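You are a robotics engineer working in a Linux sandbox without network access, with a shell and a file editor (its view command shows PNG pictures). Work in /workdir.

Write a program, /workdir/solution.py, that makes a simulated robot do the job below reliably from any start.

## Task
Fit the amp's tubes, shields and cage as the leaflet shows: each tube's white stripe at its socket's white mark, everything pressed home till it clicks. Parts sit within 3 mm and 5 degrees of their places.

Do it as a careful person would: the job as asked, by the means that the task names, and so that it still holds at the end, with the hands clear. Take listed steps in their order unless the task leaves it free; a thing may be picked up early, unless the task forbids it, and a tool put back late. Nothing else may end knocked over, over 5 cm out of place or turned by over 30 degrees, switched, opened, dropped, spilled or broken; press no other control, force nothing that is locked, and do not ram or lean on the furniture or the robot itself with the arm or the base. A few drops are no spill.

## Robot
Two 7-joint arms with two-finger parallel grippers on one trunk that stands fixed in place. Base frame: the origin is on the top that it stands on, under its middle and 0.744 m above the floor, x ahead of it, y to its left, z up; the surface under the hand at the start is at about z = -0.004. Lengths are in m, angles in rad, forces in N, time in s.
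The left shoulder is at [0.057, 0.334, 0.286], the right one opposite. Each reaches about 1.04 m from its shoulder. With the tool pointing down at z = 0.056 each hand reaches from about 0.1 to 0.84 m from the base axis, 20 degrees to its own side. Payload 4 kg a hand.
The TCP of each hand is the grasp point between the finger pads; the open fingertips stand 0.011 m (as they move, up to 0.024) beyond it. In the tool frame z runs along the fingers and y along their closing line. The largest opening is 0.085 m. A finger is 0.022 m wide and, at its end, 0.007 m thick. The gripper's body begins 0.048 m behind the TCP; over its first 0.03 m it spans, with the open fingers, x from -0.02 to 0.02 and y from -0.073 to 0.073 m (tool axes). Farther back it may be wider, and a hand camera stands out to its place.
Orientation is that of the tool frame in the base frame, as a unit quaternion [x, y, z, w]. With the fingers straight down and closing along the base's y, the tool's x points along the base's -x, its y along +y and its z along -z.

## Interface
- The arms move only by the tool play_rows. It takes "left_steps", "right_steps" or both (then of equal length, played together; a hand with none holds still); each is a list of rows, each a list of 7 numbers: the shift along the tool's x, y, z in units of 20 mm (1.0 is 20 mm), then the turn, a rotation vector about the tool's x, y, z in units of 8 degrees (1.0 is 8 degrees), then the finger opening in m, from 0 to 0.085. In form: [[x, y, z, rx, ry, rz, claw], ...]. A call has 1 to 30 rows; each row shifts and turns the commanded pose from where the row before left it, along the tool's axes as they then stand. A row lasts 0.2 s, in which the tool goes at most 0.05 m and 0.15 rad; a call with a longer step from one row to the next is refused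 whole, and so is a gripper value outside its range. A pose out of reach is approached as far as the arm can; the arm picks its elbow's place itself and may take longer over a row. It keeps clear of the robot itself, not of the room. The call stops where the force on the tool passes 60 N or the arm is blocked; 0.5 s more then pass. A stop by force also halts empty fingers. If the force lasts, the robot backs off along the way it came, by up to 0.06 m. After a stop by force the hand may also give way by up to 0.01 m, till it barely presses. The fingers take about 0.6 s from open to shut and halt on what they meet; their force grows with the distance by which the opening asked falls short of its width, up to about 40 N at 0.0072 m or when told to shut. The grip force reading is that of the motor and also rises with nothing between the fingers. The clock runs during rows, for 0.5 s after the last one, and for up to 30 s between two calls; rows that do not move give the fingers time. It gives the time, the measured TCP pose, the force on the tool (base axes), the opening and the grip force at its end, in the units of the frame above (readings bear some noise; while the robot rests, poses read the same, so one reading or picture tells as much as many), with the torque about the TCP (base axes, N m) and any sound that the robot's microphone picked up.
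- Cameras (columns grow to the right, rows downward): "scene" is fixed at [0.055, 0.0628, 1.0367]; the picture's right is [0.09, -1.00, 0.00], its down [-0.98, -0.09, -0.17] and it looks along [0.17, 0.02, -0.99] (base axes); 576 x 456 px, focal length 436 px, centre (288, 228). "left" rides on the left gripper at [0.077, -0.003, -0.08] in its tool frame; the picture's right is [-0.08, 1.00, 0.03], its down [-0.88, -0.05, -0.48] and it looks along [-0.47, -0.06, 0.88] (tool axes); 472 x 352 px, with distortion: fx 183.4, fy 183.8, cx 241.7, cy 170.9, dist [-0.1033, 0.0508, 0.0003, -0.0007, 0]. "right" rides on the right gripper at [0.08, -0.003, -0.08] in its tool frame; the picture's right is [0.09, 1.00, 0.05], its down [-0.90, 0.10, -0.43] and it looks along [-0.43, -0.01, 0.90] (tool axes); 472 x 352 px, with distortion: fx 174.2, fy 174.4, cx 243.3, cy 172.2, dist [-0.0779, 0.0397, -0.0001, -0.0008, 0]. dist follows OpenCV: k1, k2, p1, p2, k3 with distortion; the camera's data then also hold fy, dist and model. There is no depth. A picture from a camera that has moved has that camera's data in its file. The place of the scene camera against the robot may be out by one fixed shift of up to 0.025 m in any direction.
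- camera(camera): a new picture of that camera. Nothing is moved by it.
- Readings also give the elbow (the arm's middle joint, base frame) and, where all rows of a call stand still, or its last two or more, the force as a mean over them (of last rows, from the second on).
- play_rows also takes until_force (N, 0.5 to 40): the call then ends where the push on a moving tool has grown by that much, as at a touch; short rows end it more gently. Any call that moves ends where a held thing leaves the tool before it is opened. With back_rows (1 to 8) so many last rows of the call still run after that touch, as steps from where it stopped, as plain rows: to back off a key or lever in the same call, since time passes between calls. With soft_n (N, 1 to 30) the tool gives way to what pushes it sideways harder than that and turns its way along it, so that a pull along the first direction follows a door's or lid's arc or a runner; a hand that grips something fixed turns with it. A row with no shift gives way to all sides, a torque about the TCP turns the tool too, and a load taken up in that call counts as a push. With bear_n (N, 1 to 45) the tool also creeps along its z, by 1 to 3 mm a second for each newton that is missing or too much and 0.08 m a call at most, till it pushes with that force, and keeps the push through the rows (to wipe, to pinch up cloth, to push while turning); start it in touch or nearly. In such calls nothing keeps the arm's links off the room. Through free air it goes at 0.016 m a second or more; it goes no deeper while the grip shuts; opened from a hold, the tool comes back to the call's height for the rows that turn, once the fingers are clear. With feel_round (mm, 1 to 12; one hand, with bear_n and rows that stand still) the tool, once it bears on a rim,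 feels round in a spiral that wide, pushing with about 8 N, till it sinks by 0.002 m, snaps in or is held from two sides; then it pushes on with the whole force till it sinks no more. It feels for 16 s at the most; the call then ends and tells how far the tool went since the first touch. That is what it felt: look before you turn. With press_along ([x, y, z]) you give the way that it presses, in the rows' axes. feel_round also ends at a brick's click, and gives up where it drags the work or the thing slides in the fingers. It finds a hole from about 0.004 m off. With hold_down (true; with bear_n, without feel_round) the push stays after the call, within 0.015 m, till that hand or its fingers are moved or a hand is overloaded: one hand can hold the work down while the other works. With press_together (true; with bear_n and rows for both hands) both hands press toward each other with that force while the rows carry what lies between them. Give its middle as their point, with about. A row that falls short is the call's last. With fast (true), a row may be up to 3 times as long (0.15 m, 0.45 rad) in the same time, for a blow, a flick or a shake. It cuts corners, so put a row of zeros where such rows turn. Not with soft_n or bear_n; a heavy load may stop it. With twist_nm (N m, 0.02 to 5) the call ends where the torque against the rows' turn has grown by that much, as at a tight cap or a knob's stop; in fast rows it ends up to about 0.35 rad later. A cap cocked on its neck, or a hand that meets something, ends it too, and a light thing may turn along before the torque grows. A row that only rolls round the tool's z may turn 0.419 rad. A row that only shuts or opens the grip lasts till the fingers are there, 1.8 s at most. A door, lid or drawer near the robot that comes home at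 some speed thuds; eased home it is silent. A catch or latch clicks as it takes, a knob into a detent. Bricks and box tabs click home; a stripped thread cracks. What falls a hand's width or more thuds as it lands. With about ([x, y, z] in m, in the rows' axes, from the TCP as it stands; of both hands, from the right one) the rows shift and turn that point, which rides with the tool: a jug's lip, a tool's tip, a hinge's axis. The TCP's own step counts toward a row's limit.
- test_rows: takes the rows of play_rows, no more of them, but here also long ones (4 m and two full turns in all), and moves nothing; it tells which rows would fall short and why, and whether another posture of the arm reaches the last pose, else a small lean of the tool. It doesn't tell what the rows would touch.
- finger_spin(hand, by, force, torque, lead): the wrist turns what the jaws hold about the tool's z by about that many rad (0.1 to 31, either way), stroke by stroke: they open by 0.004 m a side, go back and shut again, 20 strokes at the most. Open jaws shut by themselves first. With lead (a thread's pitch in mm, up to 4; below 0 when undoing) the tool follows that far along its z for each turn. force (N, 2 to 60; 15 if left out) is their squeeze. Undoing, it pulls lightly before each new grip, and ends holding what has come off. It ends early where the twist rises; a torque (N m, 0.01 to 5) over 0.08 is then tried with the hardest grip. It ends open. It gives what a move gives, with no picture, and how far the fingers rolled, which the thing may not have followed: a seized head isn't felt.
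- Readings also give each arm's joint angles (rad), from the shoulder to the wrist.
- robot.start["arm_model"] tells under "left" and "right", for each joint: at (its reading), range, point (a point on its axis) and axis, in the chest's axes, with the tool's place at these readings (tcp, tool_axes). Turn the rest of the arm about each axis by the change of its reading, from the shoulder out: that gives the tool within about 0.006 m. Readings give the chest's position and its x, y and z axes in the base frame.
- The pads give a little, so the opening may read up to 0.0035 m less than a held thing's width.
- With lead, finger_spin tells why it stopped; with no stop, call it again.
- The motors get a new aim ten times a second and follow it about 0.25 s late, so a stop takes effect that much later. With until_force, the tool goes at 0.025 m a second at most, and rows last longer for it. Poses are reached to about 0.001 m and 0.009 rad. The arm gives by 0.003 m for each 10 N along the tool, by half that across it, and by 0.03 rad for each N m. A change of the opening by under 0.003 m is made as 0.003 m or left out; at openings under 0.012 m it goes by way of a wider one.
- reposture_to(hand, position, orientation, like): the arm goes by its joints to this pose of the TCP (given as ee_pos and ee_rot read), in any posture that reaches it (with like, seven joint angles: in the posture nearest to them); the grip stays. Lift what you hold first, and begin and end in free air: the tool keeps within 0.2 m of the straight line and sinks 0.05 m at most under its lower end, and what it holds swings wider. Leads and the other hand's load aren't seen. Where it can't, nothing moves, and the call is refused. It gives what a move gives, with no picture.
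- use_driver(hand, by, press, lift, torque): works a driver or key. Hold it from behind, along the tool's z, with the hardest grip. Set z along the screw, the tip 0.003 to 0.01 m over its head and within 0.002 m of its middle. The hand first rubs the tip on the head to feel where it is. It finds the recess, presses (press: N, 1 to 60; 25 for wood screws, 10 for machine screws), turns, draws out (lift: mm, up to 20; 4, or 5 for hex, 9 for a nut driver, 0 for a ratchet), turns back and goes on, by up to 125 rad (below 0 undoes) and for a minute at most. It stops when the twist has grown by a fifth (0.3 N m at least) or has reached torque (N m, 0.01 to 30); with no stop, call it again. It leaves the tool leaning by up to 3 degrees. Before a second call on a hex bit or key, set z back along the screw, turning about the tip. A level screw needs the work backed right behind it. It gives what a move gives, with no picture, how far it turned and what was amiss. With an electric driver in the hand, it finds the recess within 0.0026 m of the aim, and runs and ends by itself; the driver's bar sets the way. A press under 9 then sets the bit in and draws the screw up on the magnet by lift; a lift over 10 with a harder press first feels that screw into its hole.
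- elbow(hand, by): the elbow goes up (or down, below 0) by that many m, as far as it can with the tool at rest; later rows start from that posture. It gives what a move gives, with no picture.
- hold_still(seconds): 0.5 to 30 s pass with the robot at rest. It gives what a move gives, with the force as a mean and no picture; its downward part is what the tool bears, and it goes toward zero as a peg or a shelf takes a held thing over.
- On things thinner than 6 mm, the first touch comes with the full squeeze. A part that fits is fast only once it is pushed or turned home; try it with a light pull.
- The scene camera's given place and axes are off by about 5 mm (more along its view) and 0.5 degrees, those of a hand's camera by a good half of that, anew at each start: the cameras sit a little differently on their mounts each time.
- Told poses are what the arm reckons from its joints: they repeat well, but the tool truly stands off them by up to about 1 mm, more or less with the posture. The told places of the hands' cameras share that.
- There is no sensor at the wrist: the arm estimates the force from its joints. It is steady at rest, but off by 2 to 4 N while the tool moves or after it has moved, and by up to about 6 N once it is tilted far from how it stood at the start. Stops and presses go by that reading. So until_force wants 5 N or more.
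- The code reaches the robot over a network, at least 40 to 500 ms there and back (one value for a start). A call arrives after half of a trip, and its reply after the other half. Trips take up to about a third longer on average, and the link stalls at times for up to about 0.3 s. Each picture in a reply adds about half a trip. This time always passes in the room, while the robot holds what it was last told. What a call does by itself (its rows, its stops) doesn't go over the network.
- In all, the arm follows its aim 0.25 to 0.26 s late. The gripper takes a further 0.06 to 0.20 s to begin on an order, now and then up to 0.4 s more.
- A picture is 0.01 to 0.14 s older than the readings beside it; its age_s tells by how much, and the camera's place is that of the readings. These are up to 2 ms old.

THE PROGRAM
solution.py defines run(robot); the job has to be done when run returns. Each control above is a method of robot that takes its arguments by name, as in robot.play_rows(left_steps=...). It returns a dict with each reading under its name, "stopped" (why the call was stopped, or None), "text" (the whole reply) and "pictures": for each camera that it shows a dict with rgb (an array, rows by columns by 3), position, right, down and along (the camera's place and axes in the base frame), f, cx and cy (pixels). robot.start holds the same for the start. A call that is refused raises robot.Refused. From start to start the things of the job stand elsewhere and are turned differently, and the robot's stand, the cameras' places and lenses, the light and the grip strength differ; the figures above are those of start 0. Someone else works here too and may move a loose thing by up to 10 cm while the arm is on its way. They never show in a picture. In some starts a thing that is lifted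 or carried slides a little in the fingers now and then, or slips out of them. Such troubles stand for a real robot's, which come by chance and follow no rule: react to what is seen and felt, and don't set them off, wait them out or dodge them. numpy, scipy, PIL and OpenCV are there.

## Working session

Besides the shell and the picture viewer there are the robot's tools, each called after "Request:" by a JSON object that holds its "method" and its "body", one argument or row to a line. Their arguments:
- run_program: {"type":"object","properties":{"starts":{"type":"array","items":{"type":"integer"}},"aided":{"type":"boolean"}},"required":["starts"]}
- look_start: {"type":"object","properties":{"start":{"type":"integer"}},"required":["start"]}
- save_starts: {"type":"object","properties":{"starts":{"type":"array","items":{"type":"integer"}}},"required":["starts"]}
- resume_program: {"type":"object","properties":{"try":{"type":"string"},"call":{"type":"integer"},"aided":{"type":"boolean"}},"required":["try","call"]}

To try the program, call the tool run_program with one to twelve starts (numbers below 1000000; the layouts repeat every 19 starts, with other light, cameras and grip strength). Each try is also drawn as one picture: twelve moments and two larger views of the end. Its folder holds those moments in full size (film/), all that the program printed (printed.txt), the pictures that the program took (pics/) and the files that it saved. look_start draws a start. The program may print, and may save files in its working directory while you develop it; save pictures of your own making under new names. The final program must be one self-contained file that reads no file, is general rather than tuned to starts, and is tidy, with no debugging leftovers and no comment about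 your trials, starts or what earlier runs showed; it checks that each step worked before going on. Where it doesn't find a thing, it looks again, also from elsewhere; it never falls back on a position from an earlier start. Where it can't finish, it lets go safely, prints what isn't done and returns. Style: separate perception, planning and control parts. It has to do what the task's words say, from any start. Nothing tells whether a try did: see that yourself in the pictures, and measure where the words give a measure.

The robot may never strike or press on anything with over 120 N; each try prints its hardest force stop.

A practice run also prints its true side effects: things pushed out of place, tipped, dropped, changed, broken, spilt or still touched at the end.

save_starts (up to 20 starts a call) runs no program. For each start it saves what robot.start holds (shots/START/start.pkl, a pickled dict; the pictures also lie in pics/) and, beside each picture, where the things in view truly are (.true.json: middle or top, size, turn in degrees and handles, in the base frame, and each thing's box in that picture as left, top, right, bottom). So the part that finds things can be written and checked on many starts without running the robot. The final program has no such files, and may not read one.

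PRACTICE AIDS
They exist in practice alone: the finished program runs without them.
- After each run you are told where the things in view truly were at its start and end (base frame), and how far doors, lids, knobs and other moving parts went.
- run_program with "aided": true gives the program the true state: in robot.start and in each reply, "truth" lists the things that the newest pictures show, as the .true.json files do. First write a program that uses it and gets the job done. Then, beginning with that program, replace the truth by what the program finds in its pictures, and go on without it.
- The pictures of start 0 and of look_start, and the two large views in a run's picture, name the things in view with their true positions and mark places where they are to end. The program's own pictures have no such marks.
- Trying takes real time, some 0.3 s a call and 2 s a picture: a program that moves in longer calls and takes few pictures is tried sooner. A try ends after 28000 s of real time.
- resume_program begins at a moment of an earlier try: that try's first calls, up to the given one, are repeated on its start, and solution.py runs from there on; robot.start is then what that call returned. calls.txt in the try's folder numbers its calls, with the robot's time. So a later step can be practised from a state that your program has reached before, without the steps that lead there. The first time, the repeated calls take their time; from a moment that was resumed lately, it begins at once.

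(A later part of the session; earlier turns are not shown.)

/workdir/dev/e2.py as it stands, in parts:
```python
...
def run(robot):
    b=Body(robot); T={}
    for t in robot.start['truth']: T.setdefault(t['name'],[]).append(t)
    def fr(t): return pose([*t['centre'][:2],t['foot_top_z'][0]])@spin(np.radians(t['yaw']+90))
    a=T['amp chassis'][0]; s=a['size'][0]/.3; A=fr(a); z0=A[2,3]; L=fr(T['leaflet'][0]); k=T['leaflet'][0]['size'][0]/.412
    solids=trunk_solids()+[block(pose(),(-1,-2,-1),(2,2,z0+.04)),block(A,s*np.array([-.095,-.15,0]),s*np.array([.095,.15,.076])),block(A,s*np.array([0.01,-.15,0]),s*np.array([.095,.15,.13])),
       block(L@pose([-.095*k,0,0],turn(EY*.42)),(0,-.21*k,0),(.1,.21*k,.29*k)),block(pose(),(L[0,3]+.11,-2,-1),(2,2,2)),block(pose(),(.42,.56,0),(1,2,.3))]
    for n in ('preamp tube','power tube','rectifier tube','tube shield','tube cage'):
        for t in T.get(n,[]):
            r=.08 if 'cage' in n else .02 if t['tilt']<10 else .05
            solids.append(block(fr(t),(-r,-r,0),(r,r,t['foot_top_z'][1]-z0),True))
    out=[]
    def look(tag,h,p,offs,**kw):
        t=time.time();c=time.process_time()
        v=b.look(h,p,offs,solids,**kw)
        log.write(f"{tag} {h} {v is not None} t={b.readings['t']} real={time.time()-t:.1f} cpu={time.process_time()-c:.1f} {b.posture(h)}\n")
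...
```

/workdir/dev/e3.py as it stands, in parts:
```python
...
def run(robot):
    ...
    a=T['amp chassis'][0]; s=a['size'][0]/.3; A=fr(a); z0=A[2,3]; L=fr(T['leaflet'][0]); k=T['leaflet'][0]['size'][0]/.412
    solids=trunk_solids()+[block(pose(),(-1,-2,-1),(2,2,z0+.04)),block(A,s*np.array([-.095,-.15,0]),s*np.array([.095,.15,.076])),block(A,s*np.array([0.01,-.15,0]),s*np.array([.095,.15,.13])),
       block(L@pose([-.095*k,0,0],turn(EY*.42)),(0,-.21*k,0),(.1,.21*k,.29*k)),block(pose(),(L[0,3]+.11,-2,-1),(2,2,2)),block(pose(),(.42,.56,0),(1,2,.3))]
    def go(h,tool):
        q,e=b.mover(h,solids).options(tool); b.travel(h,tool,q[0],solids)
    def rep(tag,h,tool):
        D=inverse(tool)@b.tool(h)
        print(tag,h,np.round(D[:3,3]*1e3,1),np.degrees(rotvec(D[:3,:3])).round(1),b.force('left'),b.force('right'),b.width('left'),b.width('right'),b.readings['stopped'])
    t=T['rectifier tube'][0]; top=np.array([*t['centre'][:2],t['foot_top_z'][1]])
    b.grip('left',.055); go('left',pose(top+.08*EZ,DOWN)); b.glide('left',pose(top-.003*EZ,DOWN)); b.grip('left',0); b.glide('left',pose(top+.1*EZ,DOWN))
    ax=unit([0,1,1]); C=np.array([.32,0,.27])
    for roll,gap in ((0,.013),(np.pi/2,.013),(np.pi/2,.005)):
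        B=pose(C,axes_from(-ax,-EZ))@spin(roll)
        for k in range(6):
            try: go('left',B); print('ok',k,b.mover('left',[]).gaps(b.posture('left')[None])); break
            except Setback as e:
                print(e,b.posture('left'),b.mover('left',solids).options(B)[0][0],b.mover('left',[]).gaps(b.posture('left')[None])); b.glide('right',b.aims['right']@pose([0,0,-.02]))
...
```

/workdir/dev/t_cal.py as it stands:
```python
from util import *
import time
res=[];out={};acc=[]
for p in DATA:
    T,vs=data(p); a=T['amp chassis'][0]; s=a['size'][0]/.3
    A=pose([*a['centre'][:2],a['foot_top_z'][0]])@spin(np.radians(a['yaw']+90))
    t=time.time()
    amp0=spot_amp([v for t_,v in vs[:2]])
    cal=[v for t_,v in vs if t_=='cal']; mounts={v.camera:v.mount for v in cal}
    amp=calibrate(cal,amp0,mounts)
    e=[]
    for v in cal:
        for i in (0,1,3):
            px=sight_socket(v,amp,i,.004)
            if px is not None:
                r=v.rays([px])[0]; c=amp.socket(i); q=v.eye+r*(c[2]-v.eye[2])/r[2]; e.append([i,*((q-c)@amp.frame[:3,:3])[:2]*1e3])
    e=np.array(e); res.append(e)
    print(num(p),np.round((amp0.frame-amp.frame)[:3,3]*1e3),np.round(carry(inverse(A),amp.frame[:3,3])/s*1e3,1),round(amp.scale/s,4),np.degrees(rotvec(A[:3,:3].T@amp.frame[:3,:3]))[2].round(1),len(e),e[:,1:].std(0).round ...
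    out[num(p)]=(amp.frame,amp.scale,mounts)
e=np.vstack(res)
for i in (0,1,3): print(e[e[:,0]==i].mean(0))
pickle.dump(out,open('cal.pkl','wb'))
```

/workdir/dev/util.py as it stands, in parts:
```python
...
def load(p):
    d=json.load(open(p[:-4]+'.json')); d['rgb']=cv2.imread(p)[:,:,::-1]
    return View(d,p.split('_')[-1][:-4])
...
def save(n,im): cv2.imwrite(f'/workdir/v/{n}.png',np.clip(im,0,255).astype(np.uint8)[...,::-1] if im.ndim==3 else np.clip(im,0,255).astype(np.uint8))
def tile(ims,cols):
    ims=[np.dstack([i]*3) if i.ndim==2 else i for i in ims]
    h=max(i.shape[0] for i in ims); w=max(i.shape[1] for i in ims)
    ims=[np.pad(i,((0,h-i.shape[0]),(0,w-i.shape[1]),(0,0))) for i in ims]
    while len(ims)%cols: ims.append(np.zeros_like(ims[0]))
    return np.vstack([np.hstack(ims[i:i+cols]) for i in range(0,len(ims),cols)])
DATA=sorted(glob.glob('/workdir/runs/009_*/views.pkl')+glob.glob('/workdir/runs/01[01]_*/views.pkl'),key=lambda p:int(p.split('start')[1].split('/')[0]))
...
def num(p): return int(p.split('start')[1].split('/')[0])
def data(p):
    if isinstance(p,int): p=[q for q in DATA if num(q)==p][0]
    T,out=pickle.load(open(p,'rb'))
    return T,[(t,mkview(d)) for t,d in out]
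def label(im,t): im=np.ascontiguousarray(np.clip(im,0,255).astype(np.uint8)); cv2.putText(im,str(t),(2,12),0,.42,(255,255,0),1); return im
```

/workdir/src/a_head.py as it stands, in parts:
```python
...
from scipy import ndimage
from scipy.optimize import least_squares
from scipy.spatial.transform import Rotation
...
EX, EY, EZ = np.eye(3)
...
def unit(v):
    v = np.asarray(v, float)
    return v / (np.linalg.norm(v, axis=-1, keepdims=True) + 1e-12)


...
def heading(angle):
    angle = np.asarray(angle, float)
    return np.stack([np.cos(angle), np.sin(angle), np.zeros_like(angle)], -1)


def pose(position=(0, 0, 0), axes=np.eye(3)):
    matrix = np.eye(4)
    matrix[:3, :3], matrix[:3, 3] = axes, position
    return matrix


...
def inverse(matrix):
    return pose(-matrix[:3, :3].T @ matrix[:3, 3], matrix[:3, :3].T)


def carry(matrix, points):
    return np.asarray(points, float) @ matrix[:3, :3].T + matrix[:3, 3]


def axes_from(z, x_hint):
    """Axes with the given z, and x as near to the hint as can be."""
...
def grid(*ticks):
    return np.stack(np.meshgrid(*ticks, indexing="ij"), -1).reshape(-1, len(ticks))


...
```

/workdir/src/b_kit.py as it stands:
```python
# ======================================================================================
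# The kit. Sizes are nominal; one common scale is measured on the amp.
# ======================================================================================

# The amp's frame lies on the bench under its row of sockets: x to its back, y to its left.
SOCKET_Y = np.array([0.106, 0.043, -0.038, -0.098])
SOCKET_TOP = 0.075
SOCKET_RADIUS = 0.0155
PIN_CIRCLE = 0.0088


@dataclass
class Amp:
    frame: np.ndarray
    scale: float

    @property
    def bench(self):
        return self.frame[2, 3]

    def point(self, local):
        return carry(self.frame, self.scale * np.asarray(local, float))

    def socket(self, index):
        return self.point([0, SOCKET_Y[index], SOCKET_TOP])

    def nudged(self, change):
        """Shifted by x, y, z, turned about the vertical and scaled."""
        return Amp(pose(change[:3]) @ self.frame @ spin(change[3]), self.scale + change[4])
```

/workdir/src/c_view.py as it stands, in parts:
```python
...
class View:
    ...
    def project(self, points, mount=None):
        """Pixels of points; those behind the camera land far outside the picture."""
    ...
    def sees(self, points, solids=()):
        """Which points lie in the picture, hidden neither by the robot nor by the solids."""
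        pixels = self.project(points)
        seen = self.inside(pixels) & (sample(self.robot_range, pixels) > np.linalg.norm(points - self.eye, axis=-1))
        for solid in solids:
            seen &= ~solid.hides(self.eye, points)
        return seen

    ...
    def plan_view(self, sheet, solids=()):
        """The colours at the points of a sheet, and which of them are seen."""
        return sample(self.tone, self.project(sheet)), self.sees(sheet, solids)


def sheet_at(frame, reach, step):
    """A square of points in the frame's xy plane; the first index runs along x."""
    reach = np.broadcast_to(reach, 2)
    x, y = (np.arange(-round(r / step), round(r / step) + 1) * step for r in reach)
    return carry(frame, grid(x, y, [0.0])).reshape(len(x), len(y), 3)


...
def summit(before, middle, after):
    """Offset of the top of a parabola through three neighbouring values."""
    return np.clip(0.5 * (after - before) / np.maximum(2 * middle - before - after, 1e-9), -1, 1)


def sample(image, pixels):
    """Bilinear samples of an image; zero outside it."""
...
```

View /workdir/v/a.png

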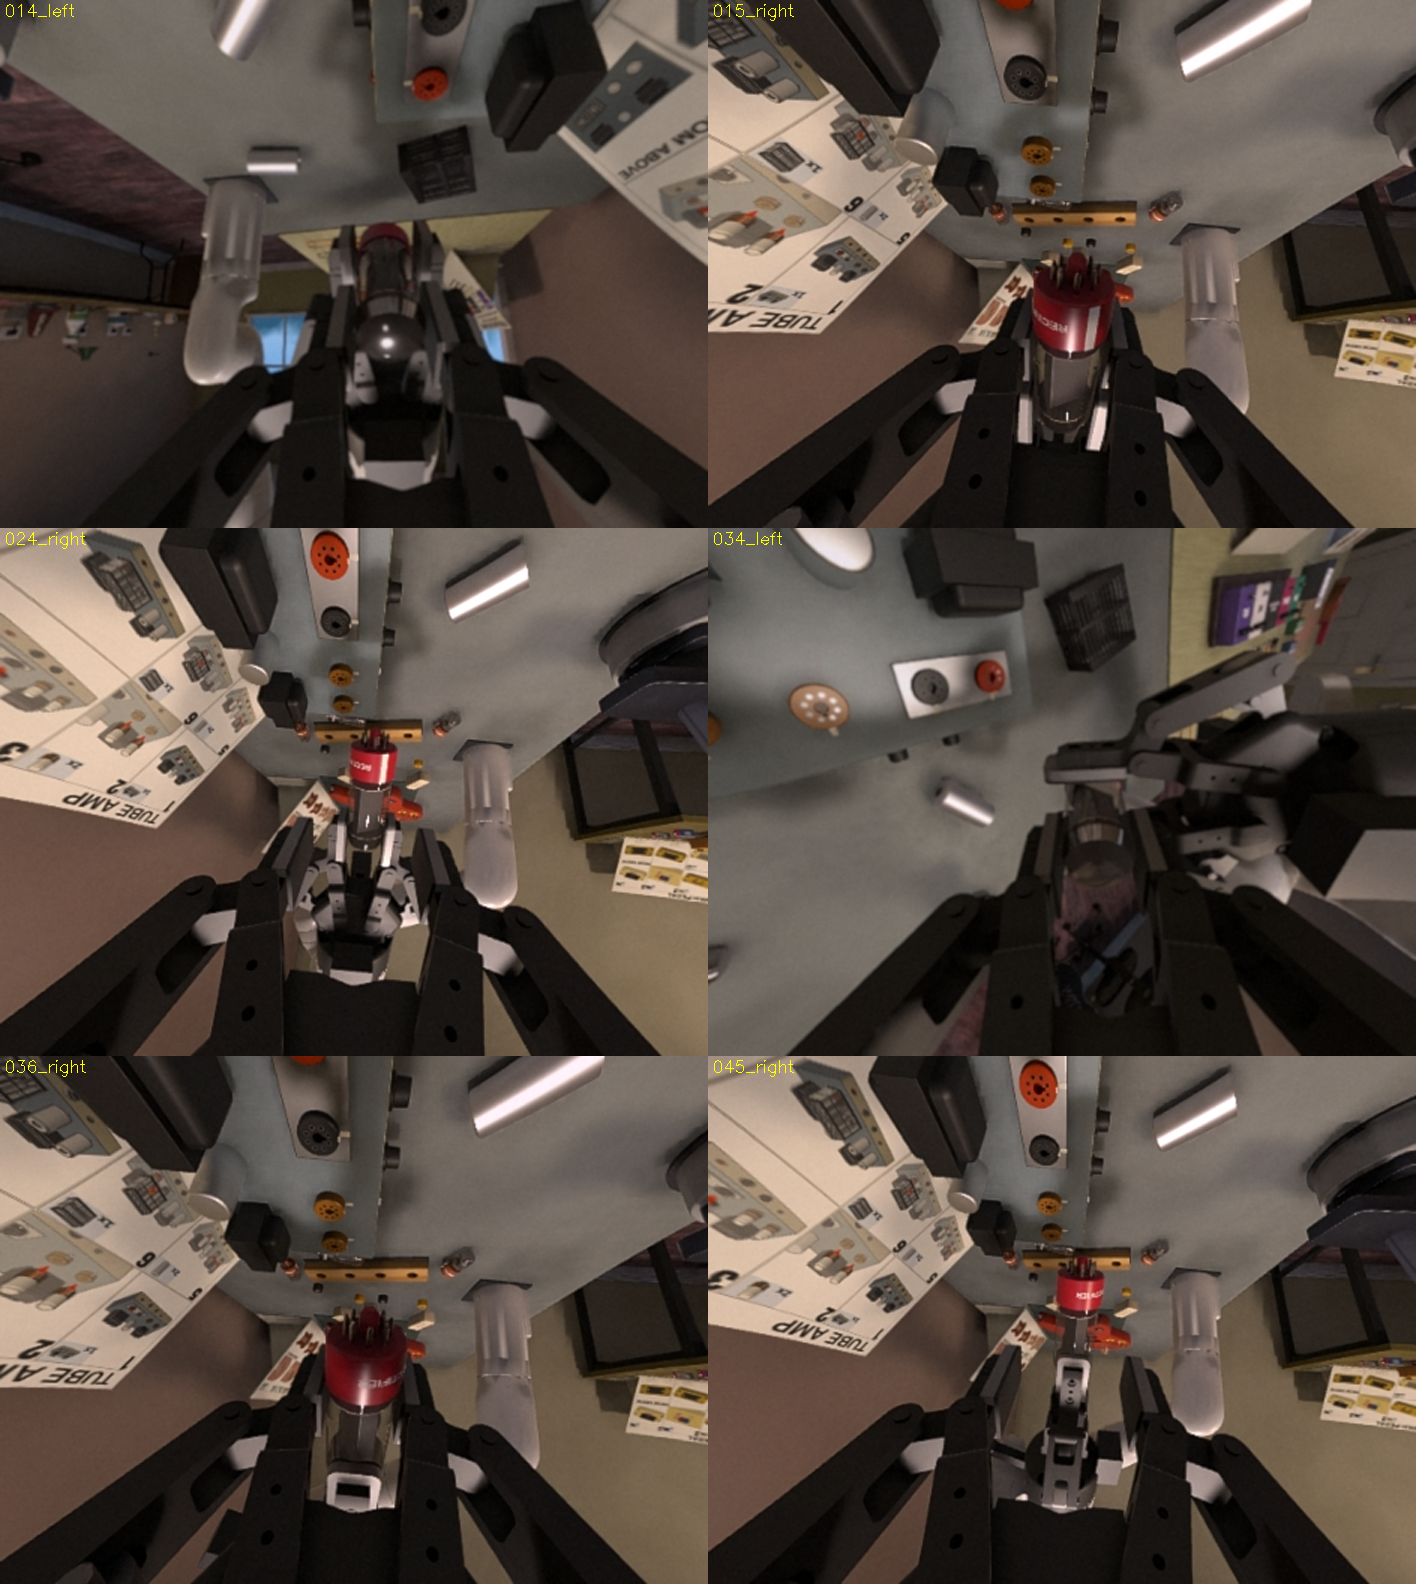

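```bash
cd /workdir/dev
sed -i "s/amp0=spot_amp(\[v for t_,v in vs\[:2\]\])/amp0=spot_amp([v for t_,v in vs if t_ in ('over','survey')])/" t_cal.py && python3 t_cal.py
```

```text
0 [-2.  0.  2.] [-27.4   2.1   1.4] 0.9935 0.1 33 [0.28 0.18] [ 0.4 -0.1  6.6] [ 2.   1.5 -3. ] 3.3
1 [ 2. -2. -5.] [-27.9   2.5   0.8] 0.9929 0.4 27 [0.56 0.33] [ 0.8 -1.1 -0.9] [1.5 0.7 1.7] 3.2
2 [-4.  1.  7.] [-27.6   3.8   0.4] 0.9941 0.0 32 [0.84 0.29] [-2.2  2.4  1.3] [ 1.7 -2.5  5.7] 3.5
3 [ 7.  1. -7.] [-28.1   2.3   0.6] 0.9933 0.6 30 [0.35 0.27] [ 0.4 -0.3  0.3] [-1.4 -2.8  3.2] 3.2
4 [3. 9. 1.] [-27.3   2.4   0.9] 0.9921 -0.3 31 [0.24 0.25] [ 1.6  1.3 -9. ] [-0.8  0.6  1.2] 3.6
5 [0. 7. 3.] [-27.9   2.3   1.5] 0.9934 0.4 28 [0.16 0.32] [-0.9  0.4 -3.9] [-1.3  1.9  1.9] 3.1
6 [ 5. -5. -4.] [-27.9   2.3   0.9] 0.9907 0.5 30 [0.17 0.21] [-0.4 -1.3 -0.8] [-1.2 -2.7 -5.7] 3.1
7 [ 2. -7.  5.] [-27.1   3.5   0.5] 0.9935 -0.2 32 [0.34 0.29] [0.6 2.2 4.6] [ 0.8 -0.7 -6. ] 3.4
8 [-0.  0.  2.] [-27.5   3.4   1. ] 0.995 -0.3 31 [0.33 0.3 ] [-0.  -0.5  2.2] [-0.4 -1.5 -0.1] 2.9
9 [ -2. -12.   1.] [-27.9   2.7   1.1] 0.9935 -0.2 32 [0.68 0.27] [ 2.3  2.1 -0.8] [ 5.6 -1.3 -2.5] 3.3
10 [-2.  1.  2.] [-27.8   2.7   1.2] 0.993 -0.1 32 [0.32 0.21] [ 0.5 -1.1 -2.7] [-2.  -0.7  4.8] 3.2
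11 [1. 6. 2.] [-26.9   2.5   0.7] 0.9959 0.1 30 [0.18 0.19] [ 0.4 -0.4 -0.2] [-1.2 -0.8 -3.1] 3.5
12 [2. 8. 8.] [-27.7   1.7   0.6] 0.9919 -0.4 33 [0.12 0.25] [-0.7 -0.3  2.4] [ 2.2 -1.1 -2.5] 3.4
13 [ 1. -2. -2.] [-27.9   2.8   0.8] 0.9956 -0.4 27 [0.22 0.26] [-0.7  0.6  4.7] [ 1.4 -0.9 -2.6] 2.9
14 [-3.  7.  4.] [-27.6   2.2   0.6] 0.9932 0.0 32 [0.35 0.25] [ 0.2  2.  -0.2] [ 0.7 -1.9  0.5] 3.3
15 [-7.  5.  1.] [-27.9   2.3   1.5] 0.9937 0.2 34 [0.19 0.26] [-0.5  0.7 -2.4] [-0.1  0.   4.1] 3.2
16 [-1.  7.  9.] [-27.6   2.8   1.2] 0.9951 -0.2 34 [0.25 0.2 ] [-1.1  1.   3.8] [ 1.5 -0.9  0.9] 3.4
17 [2. 3. 4.] [-27.7   3.1   0.9] 0.9941 0.6 33 [0.39 0.36] [-2.7  1.1  4.6] [-2.  -0.6  0.1] 3.3
18 [ 1. -2. -4.] [-27.6   3.2   0.6] 0.9947 0.0 31 [0.17 0.43] [-0.   0.5  0.1] [-1.7 -2.4  2.1] 3.2
20 [ 2. -2. -5.] [-27.1   2.7   1.2] 0.9955 0.3 29 [0.11 0.19] [-0.8  2.5  3.3] [ 0.7 -0.1 -1.8] 3.0
22 [-0.  4. -8.] [-27.7   2.7   0.5] 0.9926 0.5 29 [0.16 0.24] [-0.9 -0.3 -5.8] [ 0.8 -2.1  2.8] 2.9
28 [ 1. -0. -2.] [-28.4   2.6   0.4] 0.9967 -0.1 31 [0.3  0.37] [ 0.8  0.4 -2.9] [-1.3 -0.1  2.7] 3.3
[0.     0.027  0.1003]
[ 1.      0.0151 -0.1898]
[ 3.     -0.0325  0.0449]
```

```bash
cd /workdir/dev && sed -i 's/SOCKET_Y = .*/SOCKET_Y = np.array([0.108, 0.045, -0.035, -0.095])/; s/SOCKET_TOP = .*/SOCKET_TOP = 0.0754/' ../src/b_kit.py && python3 t_cal.py | tail -6 && cat >> util.py <<'E'
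def cdata(n):
    T,vs=data(n); f,s,m=pickle.load(open('/workdir/dev/cal.pkl','rb'))[n]
    for t,v in vs: v.mount=m[v.camera]
    return T,vs,Amp(f,s)
NUMS=[num(p) for p in DATA]
E
python3 - <<'E'
import json,glob
for n in (11,30,0,19,38):
    d={}
    for f in glob.glob(f'/workdir/shots/{n}/pics/*.true.json'):
        j=json.load(open(f)); j=j if isinstance(j,list) else j.get('things',j)
        for t in j:
            if 'tube' in t['name']: d[(t['name'][:9],tuple(t['centre']),t.get('yaw'))]=1
    print(n,sorted(d))
E
cat > m7.py <<'E'
from util import *
ims=[]
for n in map(int,sys.argv[1:]):
    T,vs,amp=cdata(n)
    sh=sheet_at(pose((.32,0,amp.bench+.016)),(.3,.5),.0015)
    acc=0;W=1e-9
    for t,v in vs:
        if t in('survey',):
            c,s=v.plan_view(sh); w=(s*unit(v.eye-sh)[...,2]**12)[...,None]; acc=acc+c*w; W=W+w
    ims.append(label((acc/W*110)[::-1,::-1],n))
save('a',tile(ims,2))
E
python3 m7.py 3 9 10 11 14 17
```

```text
20 [ 1. -2. -5.] [-27.1   0.3   0.3] 1.0015 0.2 29 [0.11 0.13] [-0.6  2.2  3.3] [ 0.9  0.2 -1.8] 3.6
22 [-0.  4. -7.] [-27.7   0.3  -0.3] 0.9984 0.4 28 [0.15 0.17] [-1.  -0.2 -6.1] [ 1.  -1.8  2.7] 3.0
28 [ 1.  1. -1.] [-28.5   0.2  -0.2] 1.0024 -0.2 31 [0.3  0.33] [ 0.8  0.7 -3.3] [-1.4  0.5  2.5] 3.5
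[0.     0.0078 0.0118]
[ 1.     -0.0045 -0.0176]
[ 3.     -0.0181 -0.0009]
11 [('power tub', (0.376, 0.326, 0.01), -129.0), ('preamp tu', (0.271, 0.305, 0.009), 53.0), ('preamp tu', (0.483, 0.269, 0.009), 156.0), ('rectifier', (0.314, 0.19, 0.011), -95.0), ('tube cage', (0.443, -0.293, 0.022), 79.0), ('tube hold', (0.342, 0.24, 0.006), -88.0), ('tube shie', (0.214, -0.263, 0.014), -4.0), ('tube shie', (0.216, -0.136, 0.034), -70.0)]
30 [('power tub', (0.373, 0.328, 0.01), -129.0), ('preamp tu', (0.271, 0.305, 0.009), 53.0), ('preamp tu', (0.483, 0.27, 0.009), 162.0), ('rectifier', (0.306, 0.19, 0.011), -95.0), ('tube cage', (0.443, -0.293, 0.022), 79.0), ('tube hold', (0.342, 0.24, 0.006), -88.0), ('tube shie', (0.214, -0.263, 0.014), -4.0), ('tube shie', (0.216, -0.136, 0.034), -70.0)]
0 [('power tub', (0.377, 0.22, 0.011), -109.0), ('preamp tu', (0.184, 0.22, 0.01), -36.0), ('preamp tu', (0.474, 0.296, 0.01), 171.0), ('rectifier', (0.305, 0.272, 0.052), 63.0), ('tube cage', (0.417, -0.272, 0.021), 110.0), ('tube hold', (0.332, 0.278, 0.007), -78.0), ('tube shie', (0.166, -0.234, 0.014), -9.0), ('tube shie', (0.223, -0.033, 0.014), 39.0)]
19 [('power tub', (0.384, 0.221, 0.011), -112.0), ('preamp tu', (0.181, 0.217, 0.01), -36.0), ('preamp tu', (0.476, 0.305, 0.01), 171.0), ('rectifier', (0.305, 0.272, 0.052), 63.0), ('tube cage', (0.417, -0.272, 0.021), 110.0), ('tube hold', (0.332, 0.278, 0.007), -78.0), ('tube shie', (0.166, -0.234, 0.014), -9.0), ('tube shie', (0.223, -0.033, 0.014), 39.0)]
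38 [('power tub', (0.384, 0.221, 0.011), -112.0), ('preamp tu', (0.182, 0.218, 0.01), -36.0), ('preamp tu', (0.475, 0.303, 0.01), 171.0), ('rectifier', (0.305, 0.272, 0.052), 63.0), ('tube cage', (0.417, -0.272, 0.021), 111.0), ('tube hold', (0.332, 0.278, 0.007), -78.0), ('tube shie', (0.167, -0.234, 0.014), -9.0), ('tube shie', (0.223, -0.033, 0.014), 39.0)]
```

View /workdir/v/a.png

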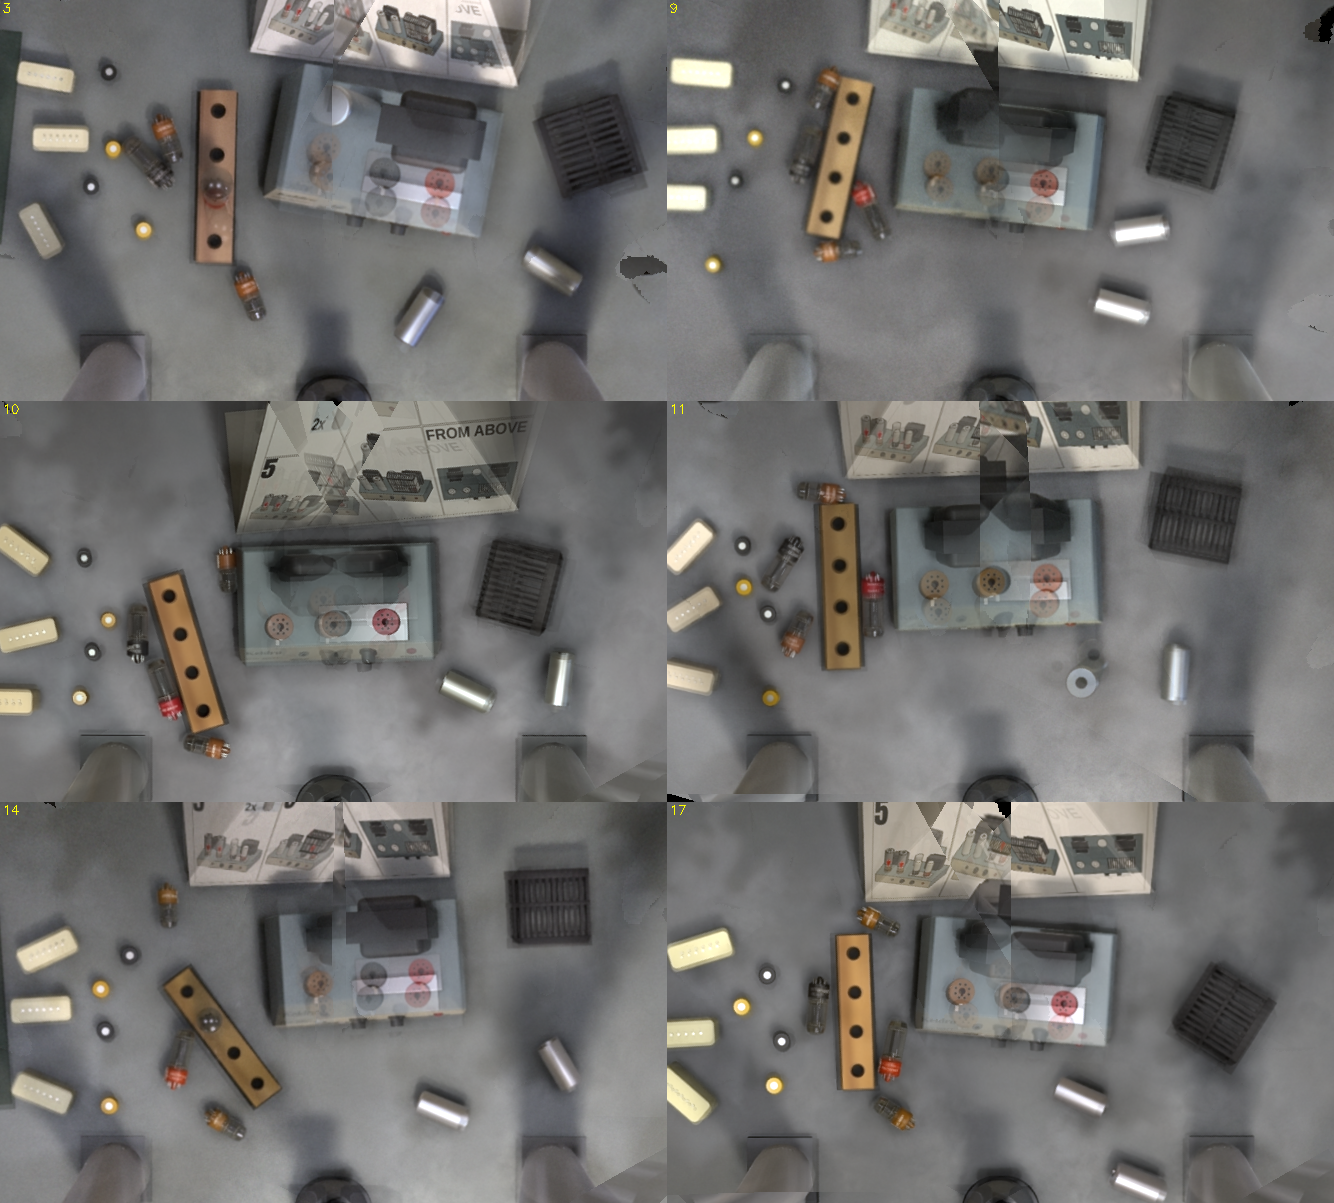

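```bash
cd /workdir && python3 - <<'E'
s=open('src/a_head.py').read()
s=s.replace("from scipy.optimize","from scipy.linalg import expm\nfrom scipy.optimize")
open('src/a_head.py','w').write(s)
E
cat > src/cc_edges.py <<'E'
# ======================================================================================
# Perception: fitting outlines to the edges in pictures
# ======================================================================================

def cut(curve, count):
    """A curve over 0..1 as short pieces of four points each."""
    return curve(((np.arange(count * 4) + 0.5) / (count * 4))[:, None]).reshape(count, 4, 3)


def straight(start, end, size=0.01):
    start, end = np.asarray(start, float), np.asarray(end, float)
    return cut(lambda share: start + share * (end - start), max(1, round(np.linalg.norm(end - start) / size)))


def circle(centre, radius, size=0.008):
    return cut(lambda share: centre + radius * heading(2 * np.pi * share[:, 0]), max(6, round(6.3 * radius / size)))


def drum_outline(eye, low, high, radius, rims=(True, True), lids=(True, True)):
    """The edges of a cylinder along z that show from the eye. A lid is an end that nothing covers."""
    facing, side = np.arctan2(eye[1], eye[0]), np.hypot(eye[0], eye[1])
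    pieces = [np.empty((0, 4, 3))]
    if side > 1.5 * radius:
        for sign in (-1, 1):
            flank = radius * heading(facing + sign * np.arccos(radius / side))
            pieces.append(straight(flank + low * EZ, flank + high * EZ))
    for height, outward, has_rim, is_lid in zip((low, high), (-1, 1), rims, lids):
        if has_rim:
            arcs = circle(height * EZ, radius)
            in_front = (arcs[..., :2] @ eye[:2]).min(1) > radius ** 2
            pieces.append(arcs[in_front | (is_lid and outward * unit(eye - height * EZ)[2] > 0.1)])
    return np.vstack(pieces)


def box_outline(eye, low, high, size=0.012):
    corners = np.array([low, high], float)
    pieces = []
    for along in range(3):
        a, b = (along + 1) % 3, (along + 2) % 3
        for i, j in np.ndindex(2, 2):
            if (2 * i - 1) * (eye[a] - corners[i, a]) > 0 or (2 * j - 1) * (eye[b] - corners[j, b]) > 0:
                ends = corners.copy()
                ends[:, a], ends[:, b] = corners[i, a], corners[j, b]
                pieces.append(straight(*ends, size))
    return np.vstack(pieces)


def slide(way):
    """A freedom of a fit: a shift by up to the given way."""
    return pose(way, np.zeros((3, 3))) - np.diag([0, 0, 0, 1])


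def pivot(point, twist):
    """A freedom of a fit: a turn about a point by up to the given rotation vector."""
    skew = np.cross(np.eye(3), twist)
    return pose(-skew @ point, skew) - np.diag([0, 0, 0, 1])


def on_bench(point, way, angle):
    return [slide(EX * way), slide(EY * way), pivot(point, EZ * angle)]


class EdgeSearch:
    """The edges that lie across an outline in several views, and how the freedoms shift the outline."""

    STEP = 0.5

    def __init__(self, outline, frame, freedoms, views, solids):
        found = []
        for view in views:
            pieces = carry(frame, outline(carry(inverse(frame), view.eye)))
            pixels = view.project(pieces)
            lengths = np.linalg.norm(pixels[:, 0] - pixels[:, -1], axis=1)
            seen = view.sees(pieces, solids).all(1) & (lengths > 1)
            if seen.any():
                middles, pixels = pieces[seen].mean(1), pixels[seen]
                normals = unit(np.gradient(pixels, axis=1)[..., ::-1] * [1, -1])
                moved = view.project(np.array([middles] + [middles + 0.01 * carry(f, middles) for f in freedoms]))
                slopes = ((moved[1:] - moved[0]) * normals.mean(1)).sum(-1).T / 0.01
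                found.append((view, pixels, normals, slopes, np.minimum(lengths[seen] / 5, 1)))
        self.count = sum(len(f[1]) for f in found)
        if not self.count:
            return
        self.slopes, self.weights = np.vstack([f[3] for f in found]), np.concatenate([f[4] for f in found])
        reach = min(int(np.linalg.norm(self.slopes, axis=1).max() * 1.2) + 5, 50)
        self.offsets = np.arange(-reach, reach + 0.1, self.STEP)
        colours = np.vstack([sample(view.tone, pixels[:, :, None] + normals[:, :, None] * self.offsets[:, None]).mean(1)
                             for view, pixels, normals, _, _ in found])
        rise = np.sqrt((np.gradient(colours, self.STEP, axis=1) ** 2).mean(-1))
        before, after = np.roll(rise, 1, axis=1), np.roll(rise, -1, axis=1)
        contrast = (rise / (colours.mean(-1) + 0.15)) ** 2
        self.strength = contrast / (contrast + 0.045 ** 2) * (rise >= before) * (rise > after)
        self.places = self.offsets + self.STEP * summit(before, rise, after)

    def support(self, trials, sigma):
        """For each row of values the share of the outline that lies on edges."""
        taps = np.arange(-int(6 * sigma), int(6 * sigma) + 1) * self.STEP
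        spread = np.exp(ndimage.grey_dilation(np.log(self.strength + 1e-6), mode="nearest",
                                              structure=-0.5 * (taps[None] / sigma) ** 2))
        spread[:, [0, -1]] = 0
        columns = np.clip(np.float32(trials @ self.slopes.T - self.offsets[0]) / self.STEP, 0, len(self.offsets) - 1)
        rows = np.tile(np.arange(self.count, dtype=np.float32), (len(trials), 1))
        return cv2.remap(np.float32(spread), columns, rows, cv2.INTER_LINEAR) @ self.weights / self.weights.sum()

    def best(self):
        """The values with the most support: a random search that narrows, then least squares."""
        random, count = np.random.default_rng(0), self.slopes.shape[1]
        span = np.median(np.linalg.norm(self.slopes, axis=1))
        trials = np.vstack([np.zeros(count), random.uniform(-1, 1, (60 * count ** 2, count))])
        for scatter in (0.15, 0.06, 0.025):
            kept = trials[np.argsort(-self.support(trials, max(0.7, scatter * span * 0.6)))[:12]]
            trials = np.vstack([kept, kept.repeat(8 * count, 0) + random.normal(0, scatter, (96 * count, count))])
        values, every = kept[0], np.arange(self.count)
        for sigma in (1.0, 1.0, 0.8, 0.8, 0.7, 0.7):
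            pull = self.strength * np.exp(-0.5 * ((self.places - (self.slopes @ values)[:, None]) / sigma) ** 2)
            nearest = pull.argmax(1)
            weighted = self.slopes.T * (pull[every, nearest] * self.weights)
            values = np.linalg.solve(weighted @ self.slopes + 2 * np.eye(count), weighted @ self.places[every, nearest])
        return values


def fit_outline(outline, frame, freedoms, views, solids=(), rounds=(1.0, 0.25)):
    """The pose near `frame` at which the outline lies best on the pictures' edges, and its support."""
    support = 0.0
    for share in rounds:
        search = EdgeSearch(outline, frame, np.multiply(freedoms, share), views, solids)
        if search.count < 8:
            return frame, 0.0
        values = search.best()
        frame = expm(np.tensordot(values * share, freedoms, 1)) @ frame
        support = float(search.support(values[None], 0.7)[0])
    return frame, support
E
cat >> src/b_kit.py <<'E'


@dataclass(frozen=True)
class Kind:
    """A sort of part. Its frame lies at its foot, z toward its top and x toward the amp's back."""
    name: str
    length: float
    radius: float
    top_radius: float
    base_top: float = 0.0
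    base_tone: tuple = ()

    @property
    def is_tube(self):
        return bool(self.base_tone)


PINS = 0.0115
PREAMP = Kind("preamp tube", 0.0715, 0.0145, 0.013, 0.030, (1.15, 0.65, 0.35))
POWER = Kind("power tube", 0.0895, 0.016, 0.0148, 0.031, (0.35, 0.35, 0.35))
RECTIFIER = Kind("rectifier", 0.0965, 0.0165, 0.0155, 0.032, (1.4, 0.4, 0.38))
SHIELD = Kind("shield", 0.077, 0.0185, 0.0185)
CAGE = Kind("cage", 0.106, 0.0265, 0.0265)
CAGE_HALF_WIDTH = 0.058


@dataclass
class Part:
    kind: Kind
    scale: float
    frame: np.ndarray
    score: float = 0.0

    @property
    def length(self):
        return self.kind.length * self.scale

    @property
    def radius(self):
        return self.kind.radius * self.scale

    @property
    def axis(self):
        return self.frame[:3, 2]

    @property
    def middle(self):
        return carry(self.frame, EZ * self.length / 2)

    def point(self, local):
        return carry(self.frame, self.scale * np.asarray(local, float))

    def outline(self, eye):
        kind, eye = self.kind, eye / self.scale
        if kind is CAGE:
            pieces = [box_outline(eye, (-kind.radius, -CAGE_HALF_WIDTH, 0), (kind.radius, CAGE_HALF_WIDTH, kind.length))]
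        elif kind is SHIELD:
            pieces = [drum_outline(eye, 0, kind.length, kind.radius)]
        else:
            pieces = [drum_outline(eye, PINS, kind.base_top, kind.radius, lids=(True, False)),
                      drum_outline(eye, kind.base_top + 0.003, kind.length - 0.012, kind.top_radius, rims=(False, False))]
        return self.scale * np.vstack(pieces)


def lying(kind, amp, middle, direction):
    """A part on the bench with its top toward the direction."""
    axes = axes_from(heading(direction), EZ)
    centre = np.append(middle[:2], amp.bench + kind.radius * amp.scale)
    return Part(kind, amp.scale, pose(centre - axes[:, 2] * kind.length * amp.scale / 2, axes))


def standing(kind, amp, place, height=0.0):
    return Part(kind, amp.scale, pose(np.append(place[:2], amp.bench + height * amp.scale)))
E
cat > dev/t_fit.py <<'E'
from util import *
import time
KN={'preamp tube':PREAMP,'power tube':POWER,'rectifier tube':RECTIFIER,'tube shield':SHIELD,'tube cage':CAGE}
out={}
for n in NUMS:
    if n in (14,18,20,22): continue
    T,vs,amp=cdata(n)
    for name,k in KN.items():
        for i,t in enumerate(T.get(name,[])):
            V=[v for g,v in vs if g==f'{name}{i}']
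            if t['tilt']<45: continue
            best=None;t0=time.time()
            for d in np.radians(np.arange(0,360,20)):
                p=lying(k,amp,np.array(t['centre']),d)
                f,s=fit_outline(p.outline,p.frame,on_bench(p.middle,.003,.2),V,rounds=(1,))
                if best is None or s>best.score: best=replace(p,frame=f,score=s)
            p=best
            f,s=fit_outline(p.outline,p.frame,on_bench(p.middle,.002,.05)+[slide(EZ*.002),pivot(p.middle,p.frame[:3,1]*.05)],V)
            p=replace(p,frame=f,score=s)
            print(n,name,round(best.score,2),round(s,2),np.round((p.middle-t['centre'])@p.frame[:3,:3]*1e3,1),np.degrees(np.arccos(p.axis[2])).round(1),t['tilt'],np.degrees(np.arctan2(p.axis[1],p.axis[0])).round(),t['yaw'],round(time.time()-t0,1))
            out[n,name,i]=f
pickle.dump(out,open('fits.pkl','wb'))
E
cd dev; python3 t_fit.py | sort -k2,3 -s | awk 'NR%2==0'
```

```text
1 power tube 0.57 0.63 [-0.4  0.4  1.2] 91.6 91 -35.0 55.0 0.2
4 power tube 0.58 0.63 [ 0.3 -0.   1.1] 91.1 91 -16.0 68.0 0.2
9 power tube 0.52 0.57 [1.  0.1 1.7] 90.6 91 -18.0 66.0 0.2
11 power tube 0.55 0.66 [0.6 0.7 1.3] 90.8 91 148.0 -129.0 0.2
16 power tube 0.63 0.68 [ 0.6 -0.5  1.3] 91.2 91 155.0 -123.0 0.2
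28 power tube 0.56 0.6 [ 1.2  0.4 -0.1] 90.6 91 -16.0 67.0 0.2
0 preamp tube 0.46 0.49 [ 0.4 -0.3  2.3] 91.7 92 95.0 171.0 0.2
1 preamp tube 0.52 0.53 [0.2 0.6 2.3] 92.6 92 -95.0 -16.0 0.2
3 preamp tube 0.55 0.56 [0.9 0.  3. ] 90.6 92 -159.0 -80.0 0.2
4 preamp tube 0.5 0.51 [ 0.8 -1.2  1.2] 89.7 92 169.0 -112.0 0.2
5 preamp tube 0.57 0.61 [ 0.9 -0.   2. ] 91.7 92 116.0 -167.0 0.2
6 preamp tube 0.52 0.58 [ 0.9 -0.8  3.5] 90.6 92 -168.0 -90.0 0.2
7 preamp tube 0.48 0.49 [-1.7 -1.6  4.6] 89.2 92 -3.0 -106.0 0.2
8 preamp tube 0.61 0.63 [-0.5  0.   3.1] 88.3 92 -102.0 155.0 0.2
9 preamp tube 0.47 0.51 [ 1.1 -0.5  2.2] 91.8 92 -85.0 -5.0 0.2
10 preamp tube 0.61 0.6 [-1.3  1.3  4. ] 88.7 92 -106.0 156.0 0.2
11 preamp tube 0.47 0.53 [ 1.4 -0.2  2.8] 90.6 92 -25.0 53.0 0.2
12 preamp tube 0.57 0.57 [-1.   1.4  3.7] 89.2 92 -42.0 -139.0 0.2
13 preamp tube 0.48 0.48 [-0.1  0.4  2.6] 91.3 92 -139.0 -59.0 0.2
15 preamp tube 0.64 0.71 [ 0.9 -0.9  1.4] 88.8 92 177.0 -106.0 0.2
16 preamp tube 0.54 0.59 [1.2 0.2 0.6] 92.1 92 -63.0 17.0 0.3
17 preamp tube 0.57 0.56 [-0.3 -0.2  2. ] 90.4 92 57.0 135.0 0.2
28 preamp tube 0.5 0.51 [1.2 0.1 1.7] 90.3 92 94.0 -5.0 0.2
1 rectifier tube 0.62 0.7 [-0.5  0.  -0.1] 90.7 91 4.0 87.0 0.2
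6 rectifier tube 0.61 0.74 [ 0.5 -0.6  0.9] 90.9 91 175.0 -102.0 0.2
9 rectifier tube 0.56 0.56 [ 0.4 -0.6 -0. ] 91.0 91 -156.0 116.0 0.2
11 rectifier tube 0.66 0.69 [-0.1  0.8  0.6] 90.9 91 -179.0 -95.0 0.2
17 rectifier tube 0.56 0.66 [0.4 0.7 0.4] 90.2 91 -12.0 -95.0 0.2
0 tube cage 0.73 0.75 [-0.2 -0.2 -0.8] 90.3 90 21.0 110.0 0.3
2 tube cage 0.65 0.76 [-0.4  0.   1.4] 90.4 90 109.0 19.0 0.3
4 tube cage 0.61 0.66 [-1.2  0.4  0.3] 90.5 90 141.0 51.0 0.3
6 tube cage 0.59 0.73 [-0.8  0.4 -0. ] 90.1 90 148.0 58.0 0.3
8 tube cage 0.7 0.73 [-0.8 -0.2 -0.8] 90.2 90 -95.0 175.0 0.3
10 tube cage 0.79 0.8 [ 0.2 -0.2 -0.1] 89.6 90 76.0 166.0 0.3
12 tube cage 0.55 0.67 [-1.   0.4 -0.1] 89.9 90 -89.0 1.0 0.3
15 tube cage 0.72 0.78 [ 0.4 -0.8  0. ] 90.1 90 106.0 16.0 0.3
17 tube cage 0.69 0.77 [-0.3 -0.6 -0.7] 90.2 90 -122.0 148.0 0.3
0 tube shield 0.58 0.6 [ 0.1 -0.  -0.9] 90.2 90 39.0 39.0 0.2
1 tube shield 0.54 0.59 [-0.4  0.2 -0.8] 91.1 90 -83.0 -83.0 0.2
2 tube shield 0.55 0.57 [-0.7 -0.5  0.1] 89.9 90 60.0 60.0 0.2
3 tube shield 0.51 0.54 [-0.2  0.3 -0.6] 91.1 90 147.0 147.0 0.2
4 tube shield 0.51 0.58 [-0.8 -0.1 -0.8] 90.6 90 106.0 -74.0 0.2
5 tube shield 0.46 0.53 [-0.9  0.2  0.5] 88.8 90 18.0 -162.0 0.2
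6 tube shield 0.43 0.47 [ 0.9 -0.2  0.9] 91.0 90 -54.0 126.0 0.2
7 tube shield 0.56 0.61 [-0.4 -0.5 -0.1] 90.0 90 33.0 34.0 0.2
8 tube shield 0.47 0.55 [-0.2 -1.   2.9] 90.5 90 63.0 -117.0 0.2
9 tube shield 0.48 0.53 [-0.9 -0.1  0.9] 88.6 90 75.0 -105.0 0.2
10 tube shield 0.65 0.74 [-0.6 -0.3 -0. ] 89.7 90 64.0 -115.0 0.2
11 tube shield 0.57 0.6 [-0.4  0.2 -0.3] 89.9 90 -4.0 -4.0 0.2
12 tube shield 0.48 0.51 [-0.3  0.8  0.4] 88.5 90 37.0 -143.0 0.2
13 tube shield 0.39 0.43 [-0.9 -0.3  0.3] 89.8 90 -84.0 96.0 0.2
15 tube shield 0.5 0.58 [ 0.2 -0.3  0.8] 90.0 90 -72.0 108.0 0.2
16 tube shield 0.61 0.69 [-0.4  0.4  0.7] 89.6 90 -151.0 29.0 0.2
17 tube shield 0.48 0.61 [-1.1 -0.4 -1.8] 88.7 90 68.0 68.0 0.2
28 tube shield 0.47 0.48 [-0.6  0.2 -0.2] 89.9 90 98.0 98.0 0.2
```

```bash
cd /workdir/dev && cat >> util.py <<'E'
KN={'preamp tube':PREAMP,'power tube':POWER,'rectifier tube':RECTIFIER,'tube shield':SHIELD,'tube cage':CAGE}
def draw(v,pts,centre,r,size=300,col=(0,255,0)):
    px=v.project(np.asarray(centre,float)); k=size/2/r
    M=np.array([[k,0,size/2-px[0]*k],[0,k,size/2-px[1]*k]])
    im=cv2.warpAffine(np.clip(v.tone*110,0,255).astype(np.uint8),M,(size,size),flags=cv2.INTER_CUBIC)
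    for q in v.project(np.reshape(pts,(-1,3))):
        x,y=np.rint(M@[*q,1]).astype(int)
        if 0<=x<size and 0<=y<size: im[y,x]=col
    return im
def drawpart(v,p,size=300,zoom=.75):
    return draw(v,carry(p.frame,p.outline(carry(inverse(p.frame),v.eye))),p.middle,v.focal[0]*p.length*zoom*(1.3 if p.kind is CAGE else 1)/np.linalg.norm(v.eye-p.middle),size)
E
cat > m8.py <<'E'
from util import *
F=pickle.load(open('fits.pkl','rb')); acc={}
for n in sorted({k[0] for k in F}):
    T,vs,amp=cdata(n)
    for (m,name,i),f in F.items():
        if m!=n or 'cage' in name: continue
        p=Part(KN[name],amp.scale,f)
        for g,v in vs:
            if g!=f'{name}{i}': continue
            d=unit(v.eye-p.middle)
            if abs(d@p.axis)>.12: continue
            fr=pose(f[:3,3],axes_from(p.axis,d)*amp.scale)
            pts=carry(fr,grid([0.],np.arange(-.025,.025,.0001),np.arange(-.01,.11,.0001))).reshape(500,-1,3)
            acc.setdefault(name,[]).append(sample(v.tone,v.project(pts)))
ims=[]
for name,a in acc.items():
    im=label(np.mean(a,0)*150,f'{name} {len(a)}')
    for z in range(0,1200,50):
        im[245:255 if z%100 else 262,z]=(0,255,0)
        if z%100==0: cv2.putText(im,str(z//10-10),(z-5,275),0,.4,(0,255,0))
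    for y in range(0,500,50): im[y,::10]=(0,255,255)
    ims.append(im[40:460])
save('a',tile(ims,1))
E
python3 m8.py
```

```text
(no output)
```

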